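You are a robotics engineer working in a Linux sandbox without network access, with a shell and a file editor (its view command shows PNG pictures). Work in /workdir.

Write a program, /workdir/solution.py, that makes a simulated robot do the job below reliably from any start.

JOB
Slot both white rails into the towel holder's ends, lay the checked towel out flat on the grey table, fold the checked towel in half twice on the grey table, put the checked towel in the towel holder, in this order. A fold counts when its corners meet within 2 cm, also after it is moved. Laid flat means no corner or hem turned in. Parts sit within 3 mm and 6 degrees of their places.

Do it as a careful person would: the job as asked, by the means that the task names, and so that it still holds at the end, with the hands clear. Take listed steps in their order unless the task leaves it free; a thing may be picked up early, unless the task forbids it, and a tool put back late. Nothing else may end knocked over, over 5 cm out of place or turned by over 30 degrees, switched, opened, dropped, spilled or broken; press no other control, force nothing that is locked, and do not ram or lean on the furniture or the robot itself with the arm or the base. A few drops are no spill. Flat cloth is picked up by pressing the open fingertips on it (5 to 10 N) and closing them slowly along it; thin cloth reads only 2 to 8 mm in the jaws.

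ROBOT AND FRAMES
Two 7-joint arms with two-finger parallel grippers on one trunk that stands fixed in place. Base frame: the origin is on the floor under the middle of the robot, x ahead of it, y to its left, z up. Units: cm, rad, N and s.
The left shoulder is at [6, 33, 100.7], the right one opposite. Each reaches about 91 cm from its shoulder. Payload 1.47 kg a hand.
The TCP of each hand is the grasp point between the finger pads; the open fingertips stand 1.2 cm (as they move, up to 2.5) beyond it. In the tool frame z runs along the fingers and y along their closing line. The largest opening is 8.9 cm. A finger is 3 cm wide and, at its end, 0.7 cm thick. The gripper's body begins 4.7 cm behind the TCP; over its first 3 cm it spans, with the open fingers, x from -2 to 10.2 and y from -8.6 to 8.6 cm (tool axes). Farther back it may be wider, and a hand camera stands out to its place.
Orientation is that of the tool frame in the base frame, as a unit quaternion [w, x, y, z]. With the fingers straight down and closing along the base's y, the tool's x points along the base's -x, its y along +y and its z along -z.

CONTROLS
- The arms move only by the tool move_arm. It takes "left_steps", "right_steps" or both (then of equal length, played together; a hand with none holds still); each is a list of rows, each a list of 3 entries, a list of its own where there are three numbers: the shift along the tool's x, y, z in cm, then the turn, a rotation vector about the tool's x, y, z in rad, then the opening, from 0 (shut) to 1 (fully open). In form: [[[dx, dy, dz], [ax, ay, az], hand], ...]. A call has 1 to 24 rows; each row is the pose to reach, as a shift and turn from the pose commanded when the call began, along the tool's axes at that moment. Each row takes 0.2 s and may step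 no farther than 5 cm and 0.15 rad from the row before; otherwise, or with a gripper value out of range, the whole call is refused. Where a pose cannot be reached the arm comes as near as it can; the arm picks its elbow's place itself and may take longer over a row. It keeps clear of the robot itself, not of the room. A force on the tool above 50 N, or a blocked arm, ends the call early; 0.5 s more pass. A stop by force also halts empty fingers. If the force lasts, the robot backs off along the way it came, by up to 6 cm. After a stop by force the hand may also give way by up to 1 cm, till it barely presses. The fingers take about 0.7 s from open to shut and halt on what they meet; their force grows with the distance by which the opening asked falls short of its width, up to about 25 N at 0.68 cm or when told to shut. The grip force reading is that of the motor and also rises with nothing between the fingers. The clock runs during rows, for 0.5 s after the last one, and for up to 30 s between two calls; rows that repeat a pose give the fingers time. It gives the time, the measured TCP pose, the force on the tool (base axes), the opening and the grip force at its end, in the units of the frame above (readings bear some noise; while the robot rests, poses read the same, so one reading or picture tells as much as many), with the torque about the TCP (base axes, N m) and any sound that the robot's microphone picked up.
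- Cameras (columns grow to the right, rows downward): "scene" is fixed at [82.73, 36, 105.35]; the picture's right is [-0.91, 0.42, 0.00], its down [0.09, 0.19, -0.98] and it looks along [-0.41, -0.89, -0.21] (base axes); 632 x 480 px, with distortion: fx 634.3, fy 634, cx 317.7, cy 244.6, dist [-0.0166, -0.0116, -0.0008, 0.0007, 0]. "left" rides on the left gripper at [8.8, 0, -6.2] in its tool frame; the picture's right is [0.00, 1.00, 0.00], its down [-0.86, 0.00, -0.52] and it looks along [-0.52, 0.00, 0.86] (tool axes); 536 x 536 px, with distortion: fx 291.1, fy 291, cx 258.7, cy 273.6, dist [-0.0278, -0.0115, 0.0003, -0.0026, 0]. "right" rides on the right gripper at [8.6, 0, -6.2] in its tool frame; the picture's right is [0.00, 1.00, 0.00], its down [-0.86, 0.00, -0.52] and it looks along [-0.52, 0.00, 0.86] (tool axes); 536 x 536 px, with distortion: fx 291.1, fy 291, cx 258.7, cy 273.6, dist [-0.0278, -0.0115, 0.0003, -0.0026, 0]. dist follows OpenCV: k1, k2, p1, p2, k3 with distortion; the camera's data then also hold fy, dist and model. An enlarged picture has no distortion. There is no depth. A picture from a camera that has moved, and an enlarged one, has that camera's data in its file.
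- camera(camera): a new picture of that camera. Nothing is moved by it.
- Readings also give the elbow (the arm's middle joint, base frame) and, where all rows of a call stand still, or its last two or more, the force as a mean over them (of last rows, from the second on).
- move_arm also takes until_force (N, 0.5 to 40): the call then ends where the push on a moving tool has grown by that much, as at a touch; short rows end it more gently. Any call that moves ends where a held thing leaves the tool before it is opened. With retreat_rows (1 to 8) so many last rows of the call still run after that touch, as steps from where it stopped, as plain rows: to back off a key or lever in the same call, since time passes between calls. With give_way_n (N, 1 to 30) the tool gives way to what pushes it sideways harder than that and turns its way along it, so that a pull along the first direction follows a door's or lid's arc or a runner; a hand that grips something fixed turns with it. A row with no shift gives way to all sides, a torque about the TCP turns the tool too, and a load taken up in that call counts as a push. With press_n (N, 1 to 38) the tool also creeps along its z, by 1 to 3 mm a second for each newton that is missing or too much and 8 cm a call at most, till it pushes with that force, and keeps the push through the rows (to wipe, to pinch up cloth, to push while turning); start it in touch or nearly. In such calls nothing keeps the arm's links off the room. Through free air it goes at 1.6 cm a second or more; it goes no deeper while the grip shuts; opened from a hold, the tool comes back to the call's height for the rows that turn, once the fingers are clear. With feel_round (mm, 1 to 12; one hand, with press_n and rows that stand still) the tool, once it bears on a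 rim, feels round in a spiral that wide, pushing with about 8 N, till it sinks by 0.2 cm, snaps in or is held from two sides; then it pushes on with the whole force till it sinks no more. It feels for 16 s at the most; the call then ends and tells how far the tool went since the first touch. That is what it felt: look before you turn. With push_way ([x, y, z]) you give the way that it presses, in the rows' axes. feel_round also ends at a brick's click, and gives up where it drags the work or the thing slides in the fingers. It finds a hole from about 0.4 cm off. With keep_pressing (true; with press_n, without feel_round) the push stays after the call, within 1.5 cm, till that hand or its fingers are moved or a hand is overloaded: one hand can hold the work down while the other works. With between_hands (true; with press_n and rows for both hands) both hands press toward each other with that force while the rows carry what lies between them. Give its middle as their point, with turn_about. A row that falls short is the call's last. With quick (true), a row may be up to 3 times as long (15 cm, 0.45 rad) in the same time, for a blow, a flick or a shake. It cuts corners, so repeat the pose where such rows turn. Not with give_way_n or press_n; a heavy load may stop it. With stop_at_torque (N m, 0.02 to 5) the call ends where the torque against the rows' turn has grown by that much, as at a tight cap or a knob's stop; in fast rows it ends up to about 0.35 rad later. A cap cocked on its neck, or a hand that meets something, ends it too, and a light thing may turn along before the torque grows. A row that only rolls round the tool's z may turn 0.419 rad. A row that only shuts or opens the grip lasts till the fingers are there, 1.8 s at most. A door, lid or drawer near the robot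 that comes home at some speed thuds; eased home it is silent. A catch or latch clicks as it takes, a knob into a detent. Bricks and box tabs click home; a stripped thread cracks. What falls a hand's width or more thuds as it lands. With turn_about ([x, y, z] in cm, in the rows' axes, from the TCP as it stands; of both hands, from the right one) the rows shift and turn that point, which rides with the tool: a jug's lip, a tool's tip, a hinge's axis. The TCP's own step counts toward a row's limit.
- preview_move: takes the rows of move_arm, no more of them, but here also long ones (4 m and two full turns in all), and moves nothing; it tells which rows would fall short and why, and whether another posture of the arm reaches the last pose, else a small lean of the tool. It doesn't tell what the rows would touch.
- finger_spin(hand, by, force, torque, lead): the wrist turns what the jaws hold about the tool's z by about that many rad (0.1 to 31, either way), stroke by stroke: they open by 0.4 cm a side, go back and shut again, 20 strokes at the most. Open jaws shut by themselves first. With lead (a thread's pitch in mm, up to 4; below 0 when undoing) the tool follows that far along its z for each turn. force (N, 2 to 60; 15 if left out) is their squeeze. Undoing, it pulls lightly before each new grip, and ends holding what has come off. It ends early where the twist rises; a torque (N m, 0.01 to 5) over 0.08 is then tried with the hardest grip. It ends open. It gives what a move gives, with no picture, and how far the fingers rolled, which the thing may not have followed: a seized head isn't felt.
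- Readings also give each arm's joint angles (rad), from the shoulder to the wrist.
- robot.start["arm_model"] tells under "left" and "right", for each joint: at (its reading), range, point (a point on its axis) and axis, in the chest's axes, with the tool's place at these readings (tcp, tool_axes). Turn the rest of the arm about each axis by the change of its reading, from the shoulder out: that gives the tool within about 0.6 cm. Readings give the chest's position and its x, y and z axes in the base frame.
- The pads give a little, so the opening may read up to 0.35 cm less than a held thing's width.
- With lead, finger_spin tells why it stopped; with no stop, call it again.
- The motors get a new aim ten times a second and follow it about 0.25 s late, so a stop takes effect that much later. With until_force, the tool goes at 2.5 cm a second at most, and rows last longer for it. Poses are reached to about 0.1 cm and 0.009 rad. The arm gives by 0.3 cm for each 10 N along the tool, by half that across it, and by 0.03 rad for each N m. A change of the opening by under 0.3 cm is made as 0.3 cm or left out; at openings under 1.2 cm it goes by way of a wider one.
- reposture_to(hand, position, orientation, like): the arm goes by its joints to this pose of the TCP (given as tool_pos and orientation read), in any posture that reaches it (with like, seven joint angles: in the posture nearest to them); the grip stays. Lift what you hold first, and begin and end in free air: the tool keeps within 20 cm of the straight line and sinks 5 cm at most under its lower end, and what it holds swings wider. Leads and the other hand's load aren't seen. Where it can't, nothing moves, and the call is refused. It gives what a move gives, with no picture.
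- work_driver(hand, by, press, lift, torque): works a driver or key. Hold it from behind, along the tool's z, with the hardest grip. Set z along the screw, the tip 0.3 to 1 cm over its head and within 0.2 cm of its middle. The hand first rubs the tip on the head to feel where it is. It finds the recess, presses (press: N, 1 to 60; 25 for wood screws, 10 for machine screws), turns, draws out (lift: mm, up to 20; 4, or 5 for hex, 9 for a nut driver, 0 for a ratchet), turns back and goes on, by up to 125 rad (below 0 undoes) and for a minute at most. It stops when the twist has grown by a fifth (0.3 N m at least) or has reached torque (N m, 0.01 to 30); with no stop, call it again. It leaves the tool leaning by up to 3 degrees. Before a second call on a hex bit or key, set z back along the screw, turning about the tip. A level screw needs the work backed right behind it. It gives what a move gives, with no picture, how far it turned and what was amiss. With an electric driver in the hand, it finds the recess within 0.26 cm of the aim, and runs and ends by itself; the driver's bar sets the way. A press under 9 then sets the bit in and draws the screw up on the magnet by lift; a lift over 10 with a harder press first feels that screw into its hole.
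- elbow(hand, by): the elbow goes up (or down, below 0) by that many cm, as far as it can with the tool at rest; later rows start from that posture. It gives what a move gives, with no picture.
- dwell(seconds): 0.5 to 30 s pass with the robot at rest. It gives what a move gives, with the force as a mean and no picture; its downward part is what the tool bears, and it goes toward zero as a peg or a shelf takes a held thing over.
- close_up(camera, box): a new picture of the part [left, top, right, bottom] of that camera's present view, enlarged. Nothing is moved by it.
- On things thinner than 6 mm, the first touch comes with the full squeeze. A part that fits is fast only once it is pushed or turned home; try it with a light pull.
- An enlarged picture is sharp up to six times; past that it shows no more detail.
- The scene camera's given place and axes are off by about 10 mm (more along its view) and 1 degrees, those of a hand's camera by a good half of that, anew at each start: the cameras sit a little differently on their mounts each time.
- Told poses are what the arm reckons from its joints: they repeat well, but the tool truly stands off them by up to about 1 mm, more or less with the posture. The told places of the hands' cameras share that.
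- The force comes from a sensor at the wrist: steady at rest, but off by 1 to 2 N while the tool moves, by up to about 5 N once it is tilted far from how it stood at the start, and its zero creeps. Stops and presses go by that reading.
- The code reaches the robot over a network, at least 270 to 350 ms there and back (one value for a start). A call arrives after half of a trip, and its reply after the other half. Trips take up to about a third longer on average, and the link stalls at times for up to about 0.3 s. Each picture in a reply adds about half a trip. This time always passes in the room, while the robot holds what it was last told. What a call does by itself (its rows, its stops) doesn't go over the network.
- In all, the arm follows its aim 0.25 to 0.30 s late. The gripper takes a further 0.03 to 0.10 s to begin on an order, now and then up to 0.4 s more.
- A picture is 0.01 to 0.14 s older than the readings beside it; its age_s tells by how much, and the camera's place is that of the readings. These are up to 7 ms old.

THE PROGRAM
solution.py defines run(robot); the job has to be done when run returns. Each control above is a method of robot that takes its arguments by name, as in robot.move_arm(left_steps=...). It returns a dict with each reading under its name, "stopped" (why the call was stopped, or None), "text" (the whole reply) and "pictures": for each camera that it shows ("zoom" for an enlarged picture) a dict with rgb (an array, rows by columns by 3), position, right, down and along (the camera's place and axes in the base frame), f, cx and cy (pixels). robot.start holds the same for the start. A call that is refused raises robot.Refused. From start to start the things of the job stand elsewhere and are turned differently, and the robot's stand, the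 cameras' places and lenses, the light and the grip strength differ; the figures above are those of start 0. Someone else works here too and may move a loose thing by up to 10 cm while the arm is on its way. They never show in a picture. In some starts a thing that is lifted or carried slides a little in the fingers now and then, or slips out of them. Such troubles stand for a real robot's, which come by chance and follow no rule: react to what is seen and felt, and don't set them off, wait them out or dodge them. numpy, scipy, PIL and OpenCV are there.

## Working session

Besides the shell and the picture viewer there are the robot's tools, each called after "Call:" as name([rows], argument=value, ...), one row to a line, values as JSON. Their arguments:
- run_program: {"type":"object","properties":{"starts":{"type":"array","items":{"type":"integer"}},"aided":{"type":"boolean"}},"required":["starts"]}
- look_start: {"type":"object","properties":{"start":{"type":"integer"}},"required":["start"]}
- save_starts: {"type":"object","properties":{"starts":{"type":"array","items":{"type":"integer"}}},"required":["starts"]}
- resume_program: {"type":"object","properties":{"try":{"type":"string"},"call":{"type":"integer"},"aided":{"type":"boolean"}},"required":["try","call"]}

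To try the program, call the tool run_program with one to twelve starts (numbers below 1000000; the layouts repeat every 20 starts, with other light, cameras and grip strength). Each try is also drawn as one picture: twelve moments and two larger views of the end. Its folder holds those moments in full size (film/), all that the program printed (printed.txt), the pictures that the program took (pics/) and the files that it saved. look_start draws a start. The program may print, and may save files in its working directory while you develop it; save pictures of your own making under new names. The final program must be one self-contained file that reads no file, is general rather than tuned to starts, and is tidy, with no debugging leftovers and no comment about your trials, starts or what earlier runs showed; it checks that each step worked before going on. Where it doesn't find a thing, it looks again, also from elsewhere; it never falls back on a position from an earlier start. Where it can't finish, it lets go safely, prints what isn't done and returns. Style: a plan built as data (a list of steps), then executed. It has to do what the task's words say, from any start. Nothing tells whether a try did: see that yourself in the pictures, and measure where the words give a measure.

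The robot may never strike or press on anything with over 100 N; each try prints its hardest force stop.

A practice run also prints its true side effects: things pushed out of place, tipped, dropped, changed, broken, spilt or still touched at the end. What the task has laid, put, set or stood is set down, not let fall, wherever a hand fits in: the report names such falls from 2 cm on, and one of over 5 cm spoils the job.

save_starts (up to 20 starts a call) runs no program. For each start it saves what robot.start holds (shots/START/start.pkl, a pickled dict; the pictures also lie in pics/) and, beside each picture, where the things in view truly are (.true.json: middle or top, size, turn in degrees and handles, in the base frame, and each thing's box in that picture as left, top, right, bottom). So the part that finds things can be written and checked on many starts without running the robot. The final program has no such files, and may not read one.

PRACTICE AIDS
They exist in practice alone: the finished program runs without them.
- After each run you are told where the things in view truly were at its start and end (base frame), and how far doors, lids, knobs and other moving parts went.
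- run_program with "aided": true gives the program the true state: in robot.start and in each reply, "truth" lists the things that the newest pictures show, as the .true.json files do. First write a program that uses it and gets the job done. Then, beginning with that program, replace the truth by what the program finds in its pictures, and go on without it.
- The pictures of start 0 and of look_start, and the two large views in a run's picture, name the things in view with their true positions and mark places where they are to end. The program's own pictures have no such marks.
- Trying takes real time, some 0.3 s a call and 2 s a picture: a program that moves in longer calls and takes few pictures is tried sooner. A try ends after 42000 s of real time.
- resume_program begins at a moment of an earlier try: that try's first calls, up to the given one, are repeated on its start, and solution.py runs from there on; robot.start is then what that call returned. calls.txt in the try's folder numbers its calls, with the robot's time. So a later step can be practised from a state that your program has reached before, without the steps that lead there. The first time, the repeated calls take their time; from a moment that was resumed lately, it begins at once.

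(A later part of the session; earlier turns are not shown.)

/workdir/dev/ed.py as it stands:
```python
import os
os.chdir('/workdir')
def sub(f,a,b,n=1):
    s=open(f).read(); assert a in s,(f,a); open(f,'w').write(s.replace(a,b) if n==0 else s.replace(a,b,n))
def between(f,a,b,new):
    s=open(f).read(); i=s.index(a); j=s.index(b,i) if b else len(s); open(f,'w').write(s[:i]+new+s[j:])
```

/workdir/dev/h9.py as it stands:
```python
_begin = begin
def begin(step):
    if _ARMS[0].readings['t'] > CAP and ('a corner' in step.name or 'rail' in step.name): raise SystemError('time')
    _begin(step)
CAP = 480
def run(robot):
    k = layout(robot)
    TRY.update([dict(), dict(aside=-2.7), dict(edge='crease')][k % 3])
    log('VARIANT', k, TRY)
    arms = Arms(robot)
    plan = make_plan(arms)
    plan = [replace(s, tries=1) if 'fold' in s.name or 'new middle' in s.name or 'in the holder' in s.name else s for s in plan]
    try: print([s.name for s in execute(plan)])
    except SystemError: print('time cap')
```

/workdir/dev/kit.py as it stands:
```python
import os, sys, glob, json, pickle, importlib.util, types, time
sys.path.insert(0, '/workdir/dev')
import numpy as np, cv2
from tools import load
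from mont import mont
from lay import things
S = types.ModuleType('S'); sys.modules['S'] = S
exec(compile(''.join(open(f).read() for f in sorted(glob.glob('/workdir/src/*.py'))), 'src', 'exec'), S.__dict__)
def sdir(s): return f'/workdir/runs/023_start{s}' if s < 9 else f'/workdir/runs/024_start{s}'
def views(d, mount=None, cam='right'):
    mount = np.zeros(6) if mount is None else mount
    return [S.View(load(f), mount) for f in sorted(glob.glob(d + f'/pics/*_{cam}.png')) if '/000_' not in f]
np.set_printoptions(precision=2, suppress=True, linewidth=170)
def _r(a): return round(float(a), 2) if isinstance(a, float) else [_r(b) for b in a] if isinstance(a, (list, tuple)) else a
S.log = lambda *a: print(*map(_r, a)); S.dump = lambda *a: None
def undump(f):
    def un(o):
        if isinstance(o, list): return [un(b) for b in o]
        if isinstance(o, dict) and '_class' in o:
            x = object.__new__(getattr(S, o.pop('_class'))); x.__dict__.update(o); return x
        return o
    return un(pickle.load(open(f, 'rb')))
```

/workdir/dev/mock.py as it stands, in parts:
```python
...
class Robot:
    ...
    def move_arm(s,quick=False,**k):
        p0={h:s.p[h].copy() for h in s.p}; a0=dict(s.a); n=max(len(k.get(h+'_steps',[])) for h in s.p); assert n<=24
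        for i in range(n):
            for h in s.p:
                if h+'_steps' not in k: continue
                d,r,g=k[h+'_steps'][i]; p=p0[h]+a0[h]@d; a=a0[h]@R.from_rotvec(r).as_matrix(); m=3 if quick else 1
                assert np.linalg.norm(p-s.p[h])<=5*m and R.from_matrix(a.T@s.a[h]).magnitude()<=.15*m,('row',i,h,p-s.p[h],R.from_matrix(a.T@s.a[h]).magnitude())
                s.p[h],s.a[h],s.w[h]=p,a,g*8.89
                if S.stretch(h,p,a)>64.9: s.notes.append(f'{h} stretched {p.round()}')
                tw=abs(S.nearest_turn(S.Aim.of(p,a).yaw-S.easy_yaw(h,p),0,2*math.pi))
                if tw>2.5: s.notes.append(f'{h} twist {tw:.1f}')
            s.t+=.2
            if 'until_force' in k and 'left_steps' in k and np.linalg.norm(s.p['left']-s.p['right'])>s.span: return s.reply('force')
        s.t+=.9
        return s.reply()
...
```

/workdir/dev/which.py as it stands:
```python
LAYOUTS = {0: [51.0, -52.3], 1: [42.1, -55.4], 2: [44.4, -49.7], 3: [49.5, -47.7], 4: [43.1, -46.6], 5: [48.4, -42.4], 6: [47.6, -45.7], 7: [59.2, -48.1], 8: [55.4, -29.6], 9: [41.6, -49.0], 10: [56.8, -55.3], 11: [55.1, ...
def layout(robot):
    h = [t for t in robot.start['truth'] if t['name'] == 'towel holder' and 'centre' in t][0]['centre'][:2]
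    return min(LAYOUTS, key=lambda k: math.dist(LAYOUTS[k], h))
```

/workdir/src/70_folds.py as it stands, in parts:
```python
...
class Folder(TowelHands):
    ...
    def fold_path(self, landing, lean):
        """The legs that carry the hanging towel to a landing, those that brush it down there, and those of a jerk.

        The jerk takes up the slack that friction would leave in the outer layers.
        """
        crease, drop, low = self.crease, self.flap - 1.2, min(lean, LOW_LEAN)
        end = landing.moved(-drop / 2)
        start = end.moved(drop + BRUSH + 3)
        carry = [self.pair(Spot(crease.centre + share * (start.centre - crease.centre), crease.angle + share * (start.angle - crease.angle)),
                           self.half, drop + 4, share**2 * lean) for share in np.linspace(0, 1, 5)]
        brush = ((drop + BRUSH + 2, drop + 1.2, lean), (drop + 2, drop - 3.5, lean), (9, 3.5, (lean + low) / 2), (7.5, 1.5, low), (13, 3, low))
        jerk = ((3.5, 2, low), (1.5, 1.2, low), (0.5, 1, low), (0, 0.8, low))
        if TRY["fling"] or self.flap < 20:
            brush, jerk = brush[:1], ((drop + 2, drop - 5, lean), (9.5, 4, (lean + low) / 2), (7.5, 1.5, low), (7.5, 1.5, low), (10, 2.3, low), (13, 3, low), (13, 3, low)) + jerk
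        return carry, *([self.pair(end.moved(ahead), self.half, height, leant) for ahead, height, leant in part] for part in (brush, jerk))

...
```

View /workdir/tmp/m.png

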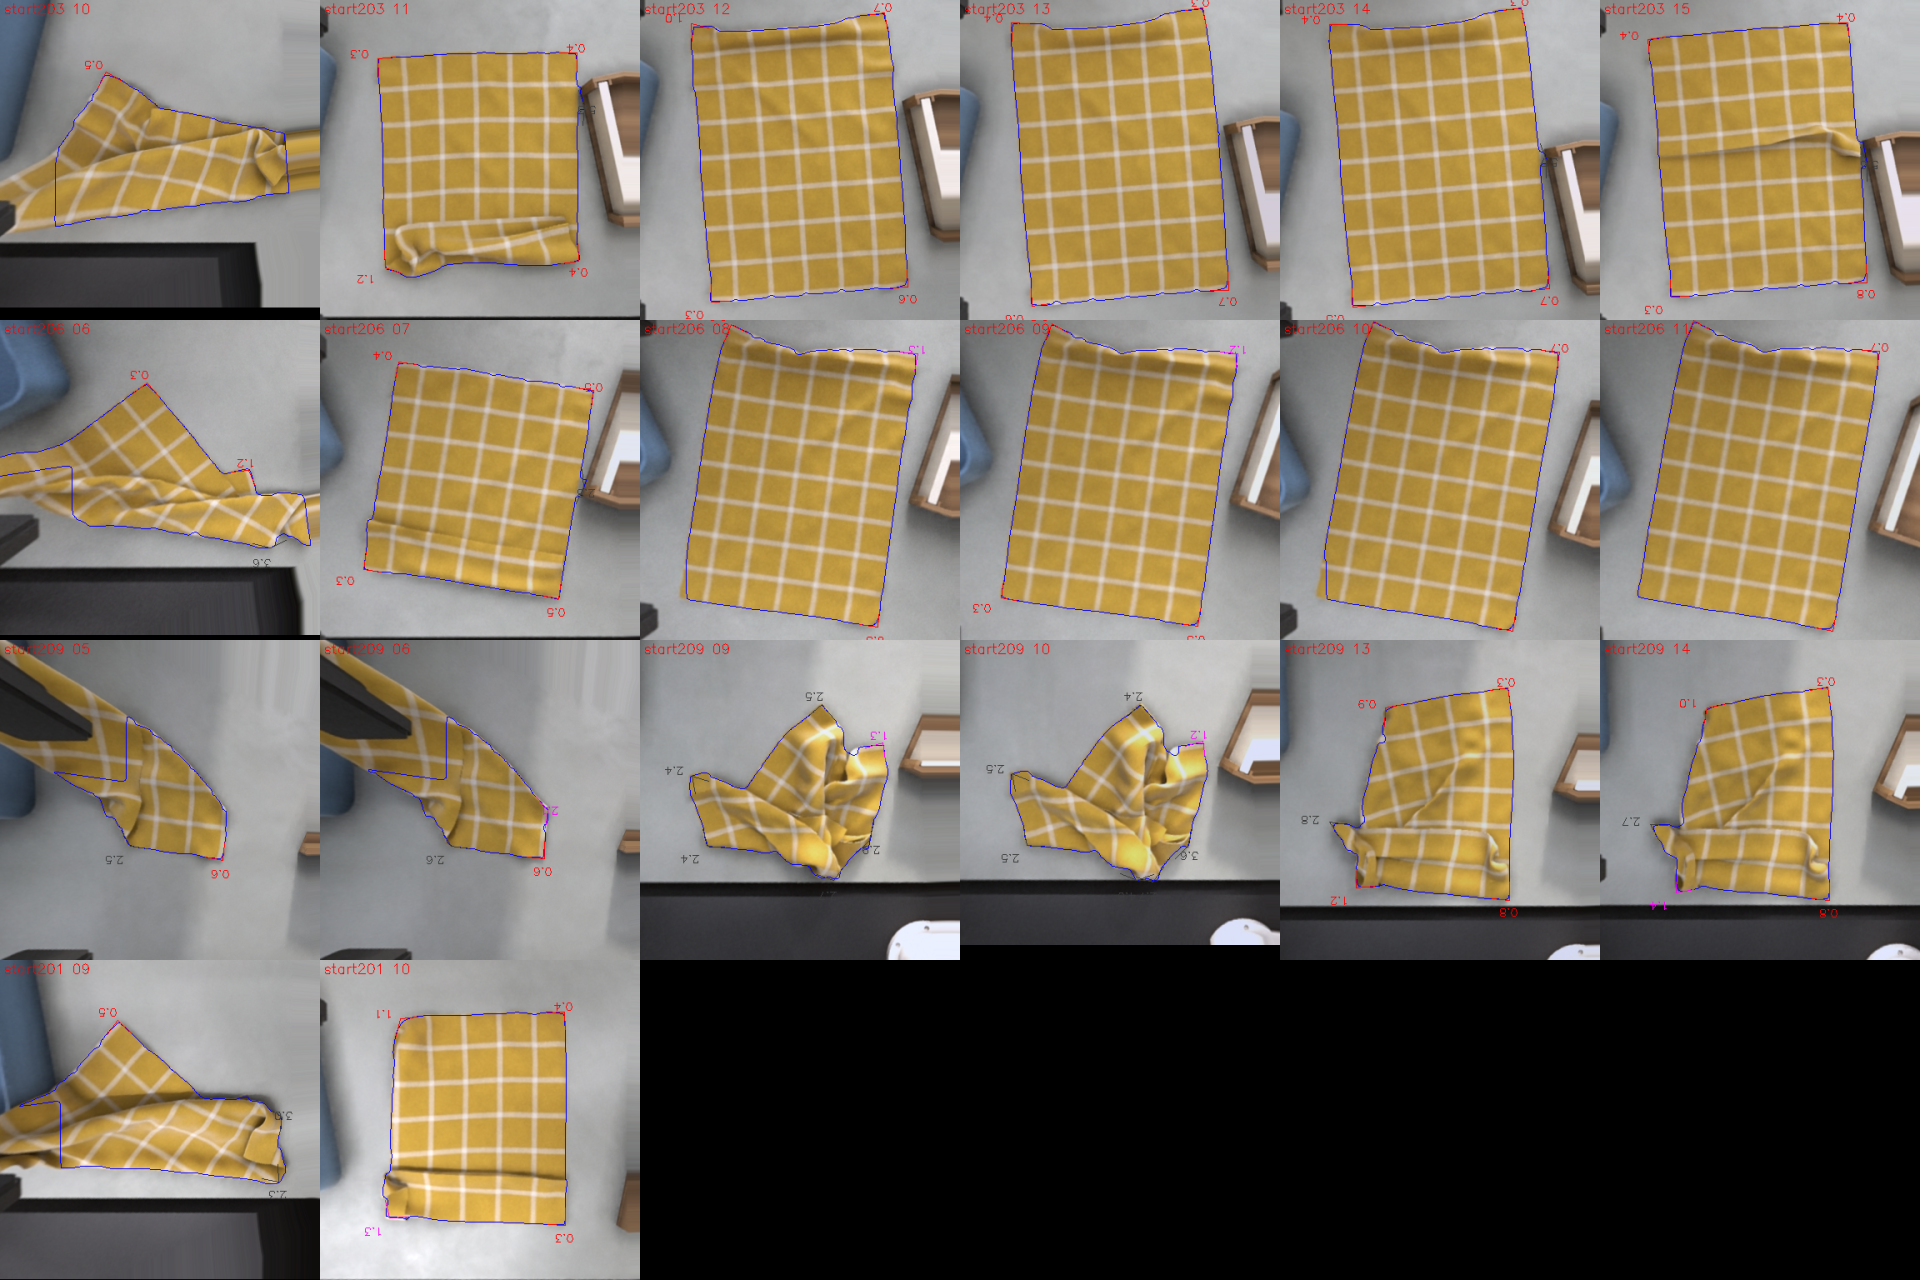

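```bash
cd /workdir/dev && sed -i "s/if 'until_force' in k and 'left_steps' in k/if k.get('until_force')==4 and 'left_steps' in k/" mock.py && cat > all.txt <<'E'
059_start200 059_start201 059_start202 059_start203 056_start164 057_start185 059_start206 059_start207 059_start208 059_start209 057_start190 059_start211 057_start192 059_start213 059_start214 057_start195 056_start177 053_start158 057_start199
E
time python3 mock.py $(cat all.txt)
```

```text
059_start200 lane [ 58.   -10.17] 4 edge 29.0
   lies at [0. 0.]Traceback (most recent call last):
  File "/workdir/dev/mock.py", line 70, in <module>
    do('pinch1',fo.pinch_single); do('fold1',lambda:fo.fold(S.FIRST_FOLD)); print('  L1',fo.packet.centre,round(math.degrees(fo.packet.angle))-90,end='')
                                  ~~^^^^^^^^^^^^^^^^^^^^^^^^^^^^^^^^^^^^^^
  File "/workdir/dev/mock.py", line 58, in do
    t=rb.t; f()
            ~^^
  File "/workdir/dev/mock.py", line 70, in <lambda>
    do('pinch1',fo.pinch_single); do('fold1',lambda:fo.fold(S.FIRST_FOLD)); print('  L1',fo.packet.centre,round(math.degrees(fo.packet.angle))-90,end='')
                                                    ~~~~~~~^^^^^^^^^^^^^^
  File "src", line 1812, in fold
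  File "src", line 279, in step_through
  File "src", line 254, in play
  File "src", line 182, in call
  File "/workdir/dev/mock.py", line 27, in move_arm
    assert np.linalg.norm(p-s.p[h])<=5*m and R.from_matrix(a.T@s.a[h]).magnitude()<=.15*m,('row',i,h,p-s.p[h],R.from_matrix(a.T@s.a[h]).magnitude())
           ^^^^^^^^^^^^^^^^^^^^^^^^^^^^^^^^^^^^^^^^^^^^^^^^^^^^^^^^^^^^^^^^^^^^^^^^^^^^^^
AssertionError: ('row', 1, 'left', array([-12.85,  -6.83, -13.05]), 0.0)

real	0m3.097s
user	0m2.662s
sys	0m0.630s
```

View /workdir/tmp/m.png

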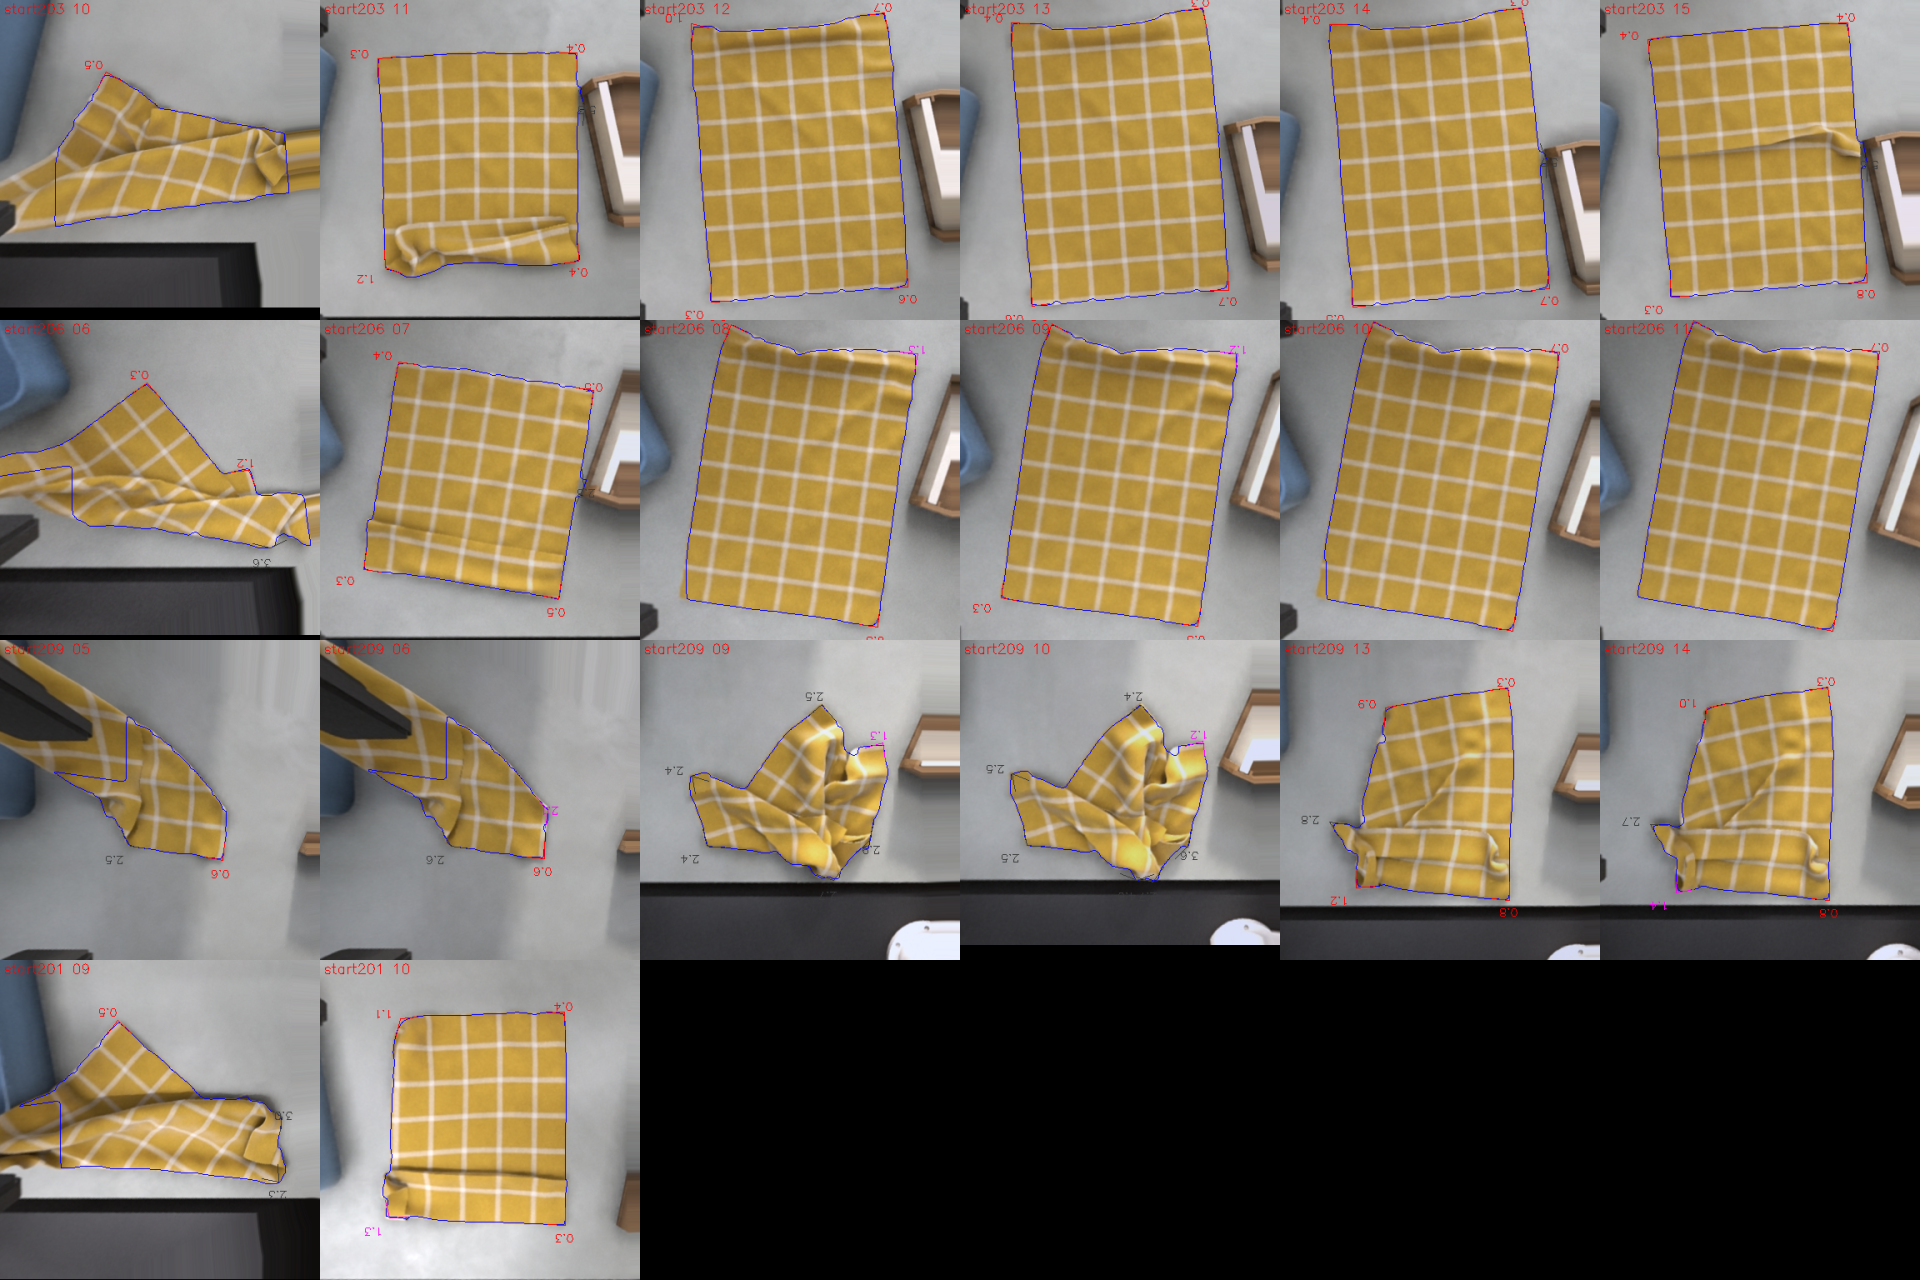

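```bash
cd /workdir && PYTHONPATH=dev python3 - <<'E'
from ed import *
f='src/70_folds.py'
sub(f,'''((drop + 2, drop - 5, lean), (9.5, 4, (lean + low) / 2), (7.5, 1.5, low),''','''(*np.linspace((drop + 2, drop - 5, lean), (9.5, 4, (lean + low) / 2), round(drop / 7.5)), (7.5, 1.5, low),''')
E
cd dev;  python3 mock.py $(cat all.txt)
```

```text
059_start200 lane [ 58.   -10.17] 4 edge 29.0
   lies at [0. 0.]  L1 [ 51.   -13.17] 28  L2 [ 56.   -10.17] 0
   route -3 1.1 [ 77.77 -28.4 ] cost 3.8 room 4.242640687119285
059_start201 lane [ 49.   -16.36] 4 edge 19.0
   lies at [1. 0.]  L1 [ 49.   -16.36] 28  L2 [ 56.   -17.36] 0
   route -12 0.8 [ 76.29 -41.66] cost 2.0 room 0.5
059_start202 lane [ 53.   -11.76] -4 edge 24.0
   lies at [0. 0.]  L1 [49.   -7.76] 60  L2 [ 56.   -12.76] 0
   route 88 0.0 [ 41.96 -17.25] cost 0.0 room 3.5
059_start203 lane [49.   -7.75] -4 edge 19.0
   lies at [0. 0.]  L1 [49.   -9.75] 12  L2 [ 56.   -10.75] 0
   route 102 0.0 [ 42.37 -15.49] cost 0.0 room 4.0
056_start164 lane [51.   -2.59] 12 edge 19.5
   lies at [0. 0.]  L1 [51.   -7.59] 40  L2 [56.   -2.59] -8
   route -16 0.95 [ 76.82 -32.04] cost 2.8 room 0.5
057_start185 lane [57.   -9.37] -4 edge 29.0
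   lies at [0. 0.]  L1 [52.   -5.37] 60  L2 [56.   -7.37] 0
   route -7 1.05 [ 77.33 -21.02] cost 3.4 room 4.242640687119285
059_start206 lane [47.   -5.52] -4 edge 19.0
   lies at [0. 0.]  L1 [60.   -2.52] 24  L2 [57.   -8.52] 0
   route 71 0.0 [ 58.39 -14.29] cost 0.0 room 3.640054944640259
059_start207 lane [61.   -7.14] -4 edge 34.0
   lies at [-0.  0.]  L1 [55.   -6.14] 24  L2 [56.   -3.14] -8
   route 127 -0.35 [ 45.6  -14.71] cost 0.4 room 0.5
059_start208 lane [63.    6.48] -12 edge 34.0
   lies at [0. 0.]  L1 [53.   12.48] 20  L2 [59.    7.48] -12
   route 143 -0.85 [44.4   5.65] cost 2.2 room 2.0
059_start209 lane [49.   -7.16] -4 edge 19.0
   lies at [0. 0.]  L1 [ 56.   -12.16] 56  L2 [56.   -8.16] 0
   route 66 0.0 [ 54.98 -18.95] cost 0.0 room 3.8078865529319543
057_start190 lane [ 52.  -13.2] 0 edge 24.0
   lies at [0. 0.]  L1 [ 52.  -12.2] 36  L2 [56.  -9.2] 0
   route 168 -1.05 [ 35.96 -25.79] cost 3.3 room 1.0
059_start211 lane [ 58.   -19.48] 4 edge 29.0
   lies at [0. 0.]  L1 [ 52.   -12.48] 36  L2 [ 55.   -13.48] 0
   route -2 1.3 [ 77.1  -31.39] cost 5.2 room 4.0
057_start192 lane [57.    3.47] 0 edge 29.0
   lies at [0. 0.]  L1 [50.    3.47] 28  L2 [59.    2.47] -4
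   route 11 0.85 [73.73 -6.95] cost 2.2 room 3.905124837953327
059_start213 lane [ 45.   -23.31] -4 edge 19.0
   lies at [0. 0.]  L1 [ 45.   -22.31] 0   fold2 19 ['left twist 2.5']
  L2 [ 58.   -24.31] 4
   route 81 0.0 [ 52.39 -27.75] cost 0.0 room 4.0
059_start214 lane [54.    3.38] 0 edge 24.0
   lies at [0. 0.]  L1 [47.    7.38] 32  L2 [59.    2.38] -4
   route 71 0.0 [59.42 -7.49] cost 0.0 room 3.5355339059327378
057_start195 lane [53.   -9.62] 0 edge 24.0
   lies at [0. 0.]  L1 [ 51.   -11.62] 36  L2 [56.   -4.62] -8
   route 16 0.95 [ 76.89 -21.57] cost 3.0 room 4.0
056_start177 lane [48.   -7.36] 0 edge 19.0
   lies at [0. 0.]  L1 [54.   -3.36] 24  L2 [56.   -8.36] 0
   route 0 1.15 [ 76.13 -15.6 ] cost 4.2 room 4.031128874149275
053_start158 lane [54.   -8.82] 4 edge 24.0
   lies at [0. 0.]  L1 [51.   -7.82] 40  L2 [55.   -3.82] -8
   route 31 0.1 [ 78.57 -30.09] cost 0.1 room 3.0
057_start199 lane [54.    1.57] 0 edge 24.0
   lies at [0. 0.]  L1 [54.   -4.43] 52  L2 [56.   -3.43] -8
   route 140 -0.75 [35.13 -4.33] cost 1.7 room 2.0
```

```bash
cd /workdir && PYTHONPATH=dev python3 - <<'E'
from ed import *
f='dev/h9.py'
sub(f,"TRY.update([dict(), dict(aside=-2.7), dict(edge='crease')][k % 3])","TRY.update(fling=int(k in (0, 3, 8, 10, 13, 18)))")
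sub(f,"tries=1) if 'fold' in s.name or 'new middle' in s.name or 'in the holder' in s.name else s","tries=1) if 'fold' in s.name or 'new middle' in s.name or 'the holder' in s.name else s")
E
bash dev/build.sh dev/which.py dev/h9.py; python3 dev/undef.py
```

```text
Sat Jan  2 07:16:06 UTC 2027
undefined set()
unused {'restore', 'peek'}
unknown attrs set()
```

Call:
run_program(starts=[220,221,223,227,228,229,230,231,233,235,238,239], aided=true)

```text
start 220: the program ran to its end; ended at 899 s after 364 calls; force stops 0; side effects: none; picture: runs/078_start220/film.png
truly, at the start (base frame, cm): towel holder middle [51.0, -52.3, 76.5], turned -93.0 degrees; white rail middle [51.2, -48.7, 76.9], turned -3.0 degrees; white rail middle [50.8, -55.9, 76.9], turned -3.0 degrees; checked towel middle [56.0, -15.2, 76.3], its own corners [[46.2, -16.8, 74.1], [52.9, -24.6, 74.9], [69.2, -6.7, 74.1], [50.2, -18.6, 78.7]], 18% lying open; grey table top [68.5, -28.0, 74.0], turned 90.0 degrees; towel holder top [51.0, -52.3, 74.8], turned -93.0 degrees
truly, at the end (base frame, cm): towel holder middle [50.2, -52.1, 76.5], turned -93.0 degrees; white rail middle [65.8, -52.9, 76.9], turned -93.0 degrees; white rail middle [34.7, -51.4, 76.9], turned -93.0 degrees; checked towel middle [49.3, -12.2, 74.2], its own corners [[65.8, -24.3, 74.9], [54.1, 7.4, 74.2], [53.3, 8.0, 74.1], [65.6, -23.1, 74.8]], 52% lying open; grey table top [68.5, -28.0, 74.0], turned 90.0 degrees; towel holder top [50.2, -52.1, 74.8], turned -93.0 degrees
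Could not slot the first rail: stopped in row 6 (right hand): the held thing left the tool; the commanded pose is now the measured one.
Could not slot the second rail: a rail is not seen in its slot.
Could not slot the second rail: the rail is not in the jaws.
Could not slot the second rail: the rail is not in the jaws.
Could not slot the second rail: the rail does not go into its slot.
Could not see that the first fold meets: the towel could not be brought into view.
['see that the first fold meets', 'pinch its new middle', 'fold it in half again', 'look at the holder again', 'see that the second fold meets', 'slide the folded towel up to the holder', 'gather its closed edge', 'draw it into the holder', 'see that it lies folded in the holder', 'take the hands clear']

start 221: the program ran to its end; ended at 533 s after 206 calls; force stops 0; side effects: none; picture: runs/078_start221/film.png
truly, at the start (base frame, cm): towel holder middle [42.1, -55.4, 76.5], turned 78.0 degrees; white rail middle [41.3, -58.9, 76.9], turned 168.0 degrees; white rail middle [42.8, -51.9, 76.9], turned 168.0 degrees; checked towel middle [46.0, -20.2, 76.3], its own corners [[36.2, -21.8, 74.1], [42.9, -29.6, 74.9], [59.2, -11.7, 74.1], [40.2, -23.6, 78.7]], 18% lying open; grey table top [58.5, -33.0, 74.0], turned 90.0 degrees; towel holder top [42.1, -55.4, 74.8], turned 78.0 degrees; laundry tub middle [48.2, 17.4, 78.2], turned -79.0 degrees
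truly, at the end (base frame, cm): towel holder middle [42.2, -55.5, 76.5], turned 79.0 degrees; white rail middle [27.0, -52.4, 76.9], turned 79.0 degrees; white rail middle [57.4, -58.6, 76.9], turned 79.0 degrees; checked towel middle [55.4, -17.4, 74.4], its own corners [[63.4, -6.0, 74.6], [62.7, -5.9, 74.1], [63.8, -6.0, 74.3], [63.8, -6.6, 74.4]], 27% lying open; grey table top [58.5, -33.0, 74.0], turned 90.0 degrees; towel holder top [42.2, -55.5, 74.8], turned 79.0 degrees; laundry tub middle [48.2, 17.4, 78.2], turned -79.0 degrees
Could not see that the second fold meets: the towel could not be brought into view.
['see that the second fold meets', 'slide the folded towel up to the holder', 'gather its closed edge', 'draw it into the holder', 'see that it lies folded in the holder', 'take the hands clear']

start 223: the program ran to its end; ended at 432 s after 166 calls; force stops 0; side effects: none; picture: runs/078_start223/film.png
truly, at the start (base frame, cm): towel holder middle [49.5, -47.7, 76.5], turned 12.0 degrees; white rail middle [46.0, -48.4, 76.9], turned 102.0 degrees; white rail middle [53.0, -46.9, 76.9], turned 102.0 degrees; checked towel middle [46.0, -10.1, 76.3], its own corners [[36.2, -11.8, 74.1], [42.9, -19.6, 74.9], [59.2, -1.7, 74.1], [40.2, -13.6, 78.7]], 18% lying open; grey table top [58.5, -23.0, 74.0], turned 90.0 degrees; towel holder top [49.5, -47.7, 74.8], turned 12.0 degrees; laundry tub middle [49.3, 24.9, 78.2], turned -104.0 degrees
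truly, at the end (base frame, cm): towel holder middle [49.5, -47.6, 76.5], turned 12.0 degrees; white rail middle [52.8, -62.8, 76.9], turned -168.0 degrees; white rail middle [46.3, -32.4, 76.9], turned -168.0 degrees; checked towel middle [49.8, -9.7, 74.2], its own corners [[64.2, -24.0, 74.5], [57.3, 8.8, 74.4], [57.2, 9.1, 74.1], [64.3, -23.6, 74.1]], 51% lying open; grey table top [58.5, -23.0, 74.0], turned 90.0 degrees; towel holder top [49.5, -47.6, 74.8], turned 12.0 degrees; laundry tub middle [49.3, 24.9, 78.2], turned -104.0 degrees
Could not see that the first fold meets: the towel could not be brought into view.
['see that the first fold meets', 'pinch its new middle', 'fold it in half again', 'look at the holder again', 'see that the second fold meets', 'slide the folded towel up to the holder', 'gather its closed edge', 'draw it into the holder', 'see that it lies folded in the holder', 'take the hands clear']

start 227: the program ran to its end; ended at 537 s after 195 calls; force stops 0; side effects: none; picture: runs/078_start227/film.png
truly, at the start (base frame, cm): towel holder middle [59.2, -48.1, 76.5], turned -143.0 degrees; white rail middle [62.1, -45.9, 76.9], turned -53.0 degrees; white rail middle [56.3, -50.2, 76.9], turned -53.0 degrees; checked towel middle [61.0, -10.1, 76.3], its own corners [[51.2, -11.8, 74.1], [57.9, -19.6, 74.9], [74.2, -1.7, 74.1], [55.2, -13.6, 78.7]], 18% lying open; grey table top [73.5, -23.0, 74.0], turned 90.0 degrees; towel holder top [59.2, -48.1, 74.8], turned -143.0 degrees
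truly, at the end (base frame, cm): towel holder middle [59.3, -48.0, 76.5], turned -143.0 degrees; white rail middle [49.9, -35.6, 76.9], turned 37.0 degrees; white rail middle [68.6, -60.4, 76.9], turned 37.0 degrees; checked towel middle [56.7, -6.7, 75.1], its own corners [[64.8, 6.9, 74.3], [64.3, 7.0, 74.1], [56.3, -8.7, 74.1], [68.6, -14.4, 74.5]], 29% lying open; grey table top [73.5, -23.0, 74.0], turned 90.0 degrees; towel holder top [59.3, -48.0, 74.8], turned -143.0 degrees
Could not see that the second fold meets: the towel's corners do not meet.
['see that the second fold meets', 'slide the folded towel up to the holder', 'gather its closed edge', 'draw it into the holder', 'see that it lies folded in the holder', 'take the hands clear']

start 228: the program ran to its end; ended at 586 s after 225 calls; force stops 0; side effects: none; picture: runs/078_start228/film.png
truly, at the start (base frame, cm): towel holder middle [55.4, -29.6, 76.5], turned -128.0 degrees; white rail middle [57.6, -26.7, 76.9], turned -38.0 degrees; white rail middle [53.2, -32.5, 76.9], turned -38.0 degrees; checked towel middle [61.0, -0.2, 76.3], its own corners [[51.2, -1.8, 74.1], [57.9, -9.6, 74.9], [74.2, 8.3, 74.1], [55.2, -3.6, 78.7]], 18% lying open; grey table top [73.5, -13.0, 74.0], turned 90.0 degrees; towel holder top [55.4, -29.6, 74.8], turned -128.0 degrees
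truly, at the end (base frame, cm): towel holder middle [55.4, -29.6, 76.5], turned -128.0 degrees; white rail middle [43.0, -20.1, 76.9], turned 52.0 degrees; white rail middle [67.7, -39.0, 76.9], turned 52.0 degrees; checked towel middle [54.7, -27.9, 75.2], its own corners [[50.9, -14.6, 75.3], [51.0, -14.8, 74.9], [51.9, -14.4, 74.9], [52.0, -14.6, 75.1]], 27% lying open; grey table top [73.5, -13.0, 74.0], turned 90.0 degrees; towel holder top [55.4, -29.6, 74.8], turned -128.0 degrees
[]

start 229: the program ran to its end; ended at 550 s after 198 calls; force stops 0; side effects: none; picture: runs/078_start229/film.png
truly, at the start (base frame, cm): towel holder middle [41.6, -49.0, 76.5], turned -24.0 degrees; white rail middle [38.3, -47.6, 76.9], turned 66.0 degrees; white rail middle [44.9, -50.5, 76.9], turned 66.0 degrees; checked towel middle [46.0, -10.1, 76.3], its own corners [[36.2, -11.8, 74.1], [42.9, -19.6, 74.9], [59.2, -1.7, 74.1], [40.2, -13.6, 78.7]], 18% lying open; grey table top [58.5, -23.0, 74.0], turned 90.0 degrees; towel holder top [41.6, -49.0, 74.8], turned -24.0 degrees; laundry tub middle [59.1, 25.7, 78.2], turned -87.0 degrees
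truly, at the end (base frame, cm): towel holder middle [41.6, -49.1, 76.5], turned -24.0 degrees; white rail middle [35.4, -63.3, 76.9], turned 156.0 degrees; white rail middle [47.9, -34.8, 76.9], turned 156.0 degrees; checked towel middle [52.9, -7.2, 74.2], its own corners [[67.5, -25.2, 74.1], [76.7, 3.9, 74.1], [31.6, 12.5, 74.1], [27.7, -20.7, 74.3]], 94% lying open; grey table top [58.5, -23.0, 74.0], turned 90.0 degrees; towel holder top [41.6, -49.1, 74.8], turned -24.0 degrees
Could not lay the towel flat: the towel's far hem does not lie open.
time cap

start 230: the program ran to its end; ended at 497 s after 181 calls; force stops 0; side effects: none; picture: runs/078_start230/film.png
truly, at the start (base frame, cm): towel holder middle [56.7, -55.3, 76.5], turned -102.0 degrees; white rail middle [57.5, -51.8, 76.9], turned -12.0 degrees; white rail middle [56.0, -58.8, 76.9], turned -12.0 degrees; checked towel middle [51.0, -20.2, 76.3], its own corners [[41.2, -21.8, 74.1], [47.9, -29.6, 74.9], [64.2, -11.7, 74.1], [45.2, -23.6, 78.7]], 18% lying open; grey table top [63.5, -33.0, 74.0], turned 90.0 degrees; towel holder top [56.7, -55.3, 74.8], turned -102.0 degrees; laundry tub middle [76.2, 19.5, 78.2], turned -111.0 degrees
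truly, at the end (base frame, cm): towel holder middle [56.8, -55.3, 76.5], turned -102.0 degrees; white rail middle [72.0, -58.6, 76.9], turned -102.0 degrees; white rail middle [41.6, -52.1, 76.9], turned -102.0 degrees; checked towel middle [53.9, -11.4, 75.7], its own corners [[69.3, -13.7, 74.1], [65.9, -7.6, 74.1], [39.8, -15.1, 74.1], [38.4, -6.5, 74.7]], 27% lying open; grey table top [63.5, -33.0, 74.0], turned 90.0 degrees; towel holder top [56.8, -55.3, 74.8], turned -102.0 degrees; laundry tub middle [76.2, 19.5, 78.2], turned -111.0 degrees
Could not fold it in half again: left hand out of reach, approached as far as the arm can: row 1 (row 1: the arm would meet the other arm; short by 0.9 cm and 0.0 rad).
['fold it in half again', 'look at the holder again', 'see that the second fold meets', 'slide the folded towel up to the holder', 'gather its closed edge', 'draw it into the holder', 'see that it lies folded in the holder', 'take the hands clear']

start 231: the program ran to its end; ended at 684 s after 235 calls; force stops 0; side effects: none; picture: runs/078_start231/film.png
truly, at the start (base frame, cm): towel holder middle [55.1, -57.5, 76.5], turned 88.0 degrees; white rail middle [54.9, -61.1, 76.9], turned 178.0 degrees; white rail middle [55.2, -53.9, 76.9], turned 178.0 degrees; checked towel middle [56.0, -20.2, 76.3], its own corners [[46.2, -21.8, 74.1], [52.9, -29.6, 74.9], [69.2, -11.7, 74.1], [50.2, -23.6, 78.7]], 18% lying open; grey table top [68.5, -33.0, 74.0], turned 90.0 degrees; towel holder top [55.1, -57.5, 74.8], turned 88.0 degrees
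truly, at the end (base frame, cm): towel holder middle [55.1, -57.6, 76.5], turned 88.0 degrees; white rail middle [39.6, -57.0, 76.9], turned 88.0 degrees; white rail middle [70.6, -58.1, 76.9], turned 88.0 degrees; checked towel middle [54.1, -17.3, 76.2], its own corners [[70.5, -21.7, 74.5], [67.7, -13.6, 74.1], [39.3, -19.2, 74.7], [40.6, -16.1, 74.1]], 21% lying open; grey table top [68.5, -33.0, 74.0], turned 90.0 degrees; towel holder top [55.1, -57.6, 74.8], turned 88.0 degrees; laundry tub middle [80.6, 14.4, 78.2], turned -82.0 degrees; parts board middle [66.5, 0.5, 51.9], turned -90.0 degrees
Could not fold it in half again: left hand out of reach, approached as far as the arm can: row 1 (row 1: the arm would meet the other arm; short by 0.8 cm and 0.0 rad).
['fold it in half again', 'look at the holder again', 'see that the second fold meets', 'slide the folded towel up to the holder', 'gather its closed edge', 'draw it into the holder', 'see that it lies folded in the holder', 'take the hands clear']

start 233: the program ran to its end; ended at 561 s after 226 calls; force stops 0; side effects: none; picture: runs/078_start233/film.png
truly, at the start (base frame, cm): towel holder middle [47.0, -60.3, 76.5], turned 171.0 degrees; white rail middle [50.6, -60.9, 76.9], turned -99.0 degrees; white rail middle [43.5, -59.7, 76.9], turned -99.0 degrees; checked towel middle [46.0, -25.1, 76.3], its own corners [[36.2, -26.8, 74.1], [42.9, -34.6, 74.9], [59.2, -16.7, 74.1], [40.2, -28.6, 78.7]], 18% lying open; grey table top [58.5, -38.0, 74.0], turned 90.0 degrees; towel holder top [47.0, -60.3, 74.8], turned 171.0 degrees; laundry tub middle [54.3, 8.7, 78.2], turned -79.0 degrees
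truly, at the end (base frame, cm): towel holder middle [47.5, -60.9, 76.5], turned 172.0 degrees; white rail middle [49.8, -45.5, 76.9], turned -8.0 degrees; white rail middle [45.3, -76.3, 76.9], turned -8.0 degrees; checked towel middle [44.3, -22.1, 74.2], its own corners [[56.6, -38.4, 74.5], [54.5, -4.8, 74.3], [54.4, -4.2, 74.1], [56.7, -37.6, 74.2]], 51% lying open; grey table top [58.5, -38.0, 74.0], turned 90.0 degrees; towel holder top [47.5, -60.9, 74.8], turned 172.0 degrees
Could not slot the first rail: the rail does not go into its slot.
Could not see that the first fold meets: the towel could not be brought into view.
['see that the first fold meets', 'pinch its new middle', 'fold it in half again', 'look at the holder again', 'see that the second fold meets', 'slide the folded towel up to the holder', 'gather its closed edge', 'draw it into the holder', 'see that it lies folded in the holder', 'take the hands clear']

start 235: the program ran to its end; ended at 715 s after 255 calls; force stops 0; side effects: none; picture: runs/078_start235/film.png
truly, at the start (base frame, cm): towel holder middle [56.2, -51.6, 76.5], turned -74.0 degrees; white rail middle [55.2, -48.1, 76.9], turned 16.0 degrees; white rail middle [57.2, -55.1, 76.9], turned 16.0 degrees; checked towel middle [51.0, -10.1, 76.3], its own corners [[41.2, -11.8, 74.1], [47.9, -19.6, 74.9], [64.2, -1.7, 74.1], [45.2, -13.6, 78.7]], 18% lying open; grey table top [63.5, -23.0, 74.0], turned 90.0 degrees; towel holder top [56.2, -51.6, 74.8], turned -74.0 degrees
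truly, at the end (base frame, cm): towel holder middle [56.2, -51.7, 76.5], turned -74.0 degrees; white rail middle [71.1, -47.4, 76.9], turned -74.0 degrees; white rail middle [41.3, -56.0, 76.9], turned -74.0 degrees; checked towel middle [55.7, -52.2, 75.2], its own corners [[68.5, -56.8, 75.6], [68.6, -56.8, 75.5], [69.0, -56.1, 74.9], [68.6, -55.9, 76.3]], 26% lying open; grey table top [63.5, -23.0, 74.0], turned 90.0 degrees; towel holder top [56.2, -51.7, 74.8], turned -74.0 degrees
Could not take it by a hem: no corner lies next to the held one.
[]

start 238: the program ran to its end; ended at 763 s after 264 calls; force stops 0; side effects: none; picture: runs/078_start238/film.png
truly, at the start (base frame, cm): towel holder middle [50.9, -49.9, 76.5], turned 121.0 degrees; white rail middle [52.7, -53.0, 76.9], turned -149.0 degrees; white rail middle [49.0, -46.8, 76.9], turned -149.0 degrees; checked towel middle [51.0, -10.1, 76.3], its own corners [[41.2, -11.8, 74.1], [47.9, -19.6, 74.9], [64.2, -1.7, 74.1], [45.2, -13.6, 78.7]], 18% lying open; grey table top [63.5, -23.0, 74.0], turned 90.0 degrees; towel holder top [50.9, -49.9, 74.8], turned 121.0 degrees
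truly, at the end (base frame, cm): towel holder middle [51.0, -50.0, 76.5], turned 121.0 degrees; white rail middle [37.7, -57.9, 76.9], turned 121.0 degrees; white rail middle [64.3, -41.9, 76.9], turned 121.0 degrees; checked towel middle [60.5, -6.8, 74.2], its own corners [[84.2, -23.0, 74.6], [80.9, 6.3, 74.1], [36.9, 9.6, 74.1], [37.0, -23.5, 74.1]], 96% lying open; grey table top [63.5, -23.0, 74.0], turned 90.0 degrees; towel holder top [51.0, -50.0, 74.8], turned 121.0 degrees
Could not lay the towel flat: the towel does not come to lie flat.
time cap

start 239: the program ran to its end; ended at 520 s after 184 calls; force stops 0; side effects: none; picture: runs/078_start239/film.png
truly, at the start (base frame, cm): towel holder middle [47.1, -39.7, 76.5], turned -130.0 degrees; white rail middle [49.4, -36.9, 76.9], turned -40.0 degrees; white rail middle [44.8, -42.5, 76.9], turned -40.0 degrees; checked towel middle [51.0, -5.2, 76.3], its own corners [[41.2, -6.8, 74.1], [47.9, -14.6, 74.9], [64.2, 3.3, 74.1], [45.2, -8.6, 78.7]], 18% lying open; grey table top [63.5, -18.0, 74.0], turned 90.0 degrees; towel holder top [47.1, -39.7, 74.8], turned -130.0 degrees
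truly, at the end (base frame, cm): towel holder middle [47.2, -39.7, 76.5], turned -130.0 degrees; white rail middle [35.2, -29.8, 76.9], turned 50.0 degrees; white rail middle [59.1, -49.7, 76.9], turned 50.0 degrees; checked towel middle [56.9, 1.6, 74.2], its own corners [[79.2, -16.1, 74.1], [76.2, 11.3, 74.2], [35.1, 20.3, 74.3], [32.0, -12.3, 74.3]], 96% lying open; grey table top [63.5, -18.0, 74.0], turned 90.0 degrees; towel holder top [47.2, -39.7, 74.8], turned -130.0 degrees; laundry tub middle [58.5, 35.0, 78.2], turned -79.0 degrees
Could not lay the towel flat: the towel's far hem does not lie open.
time cap
```

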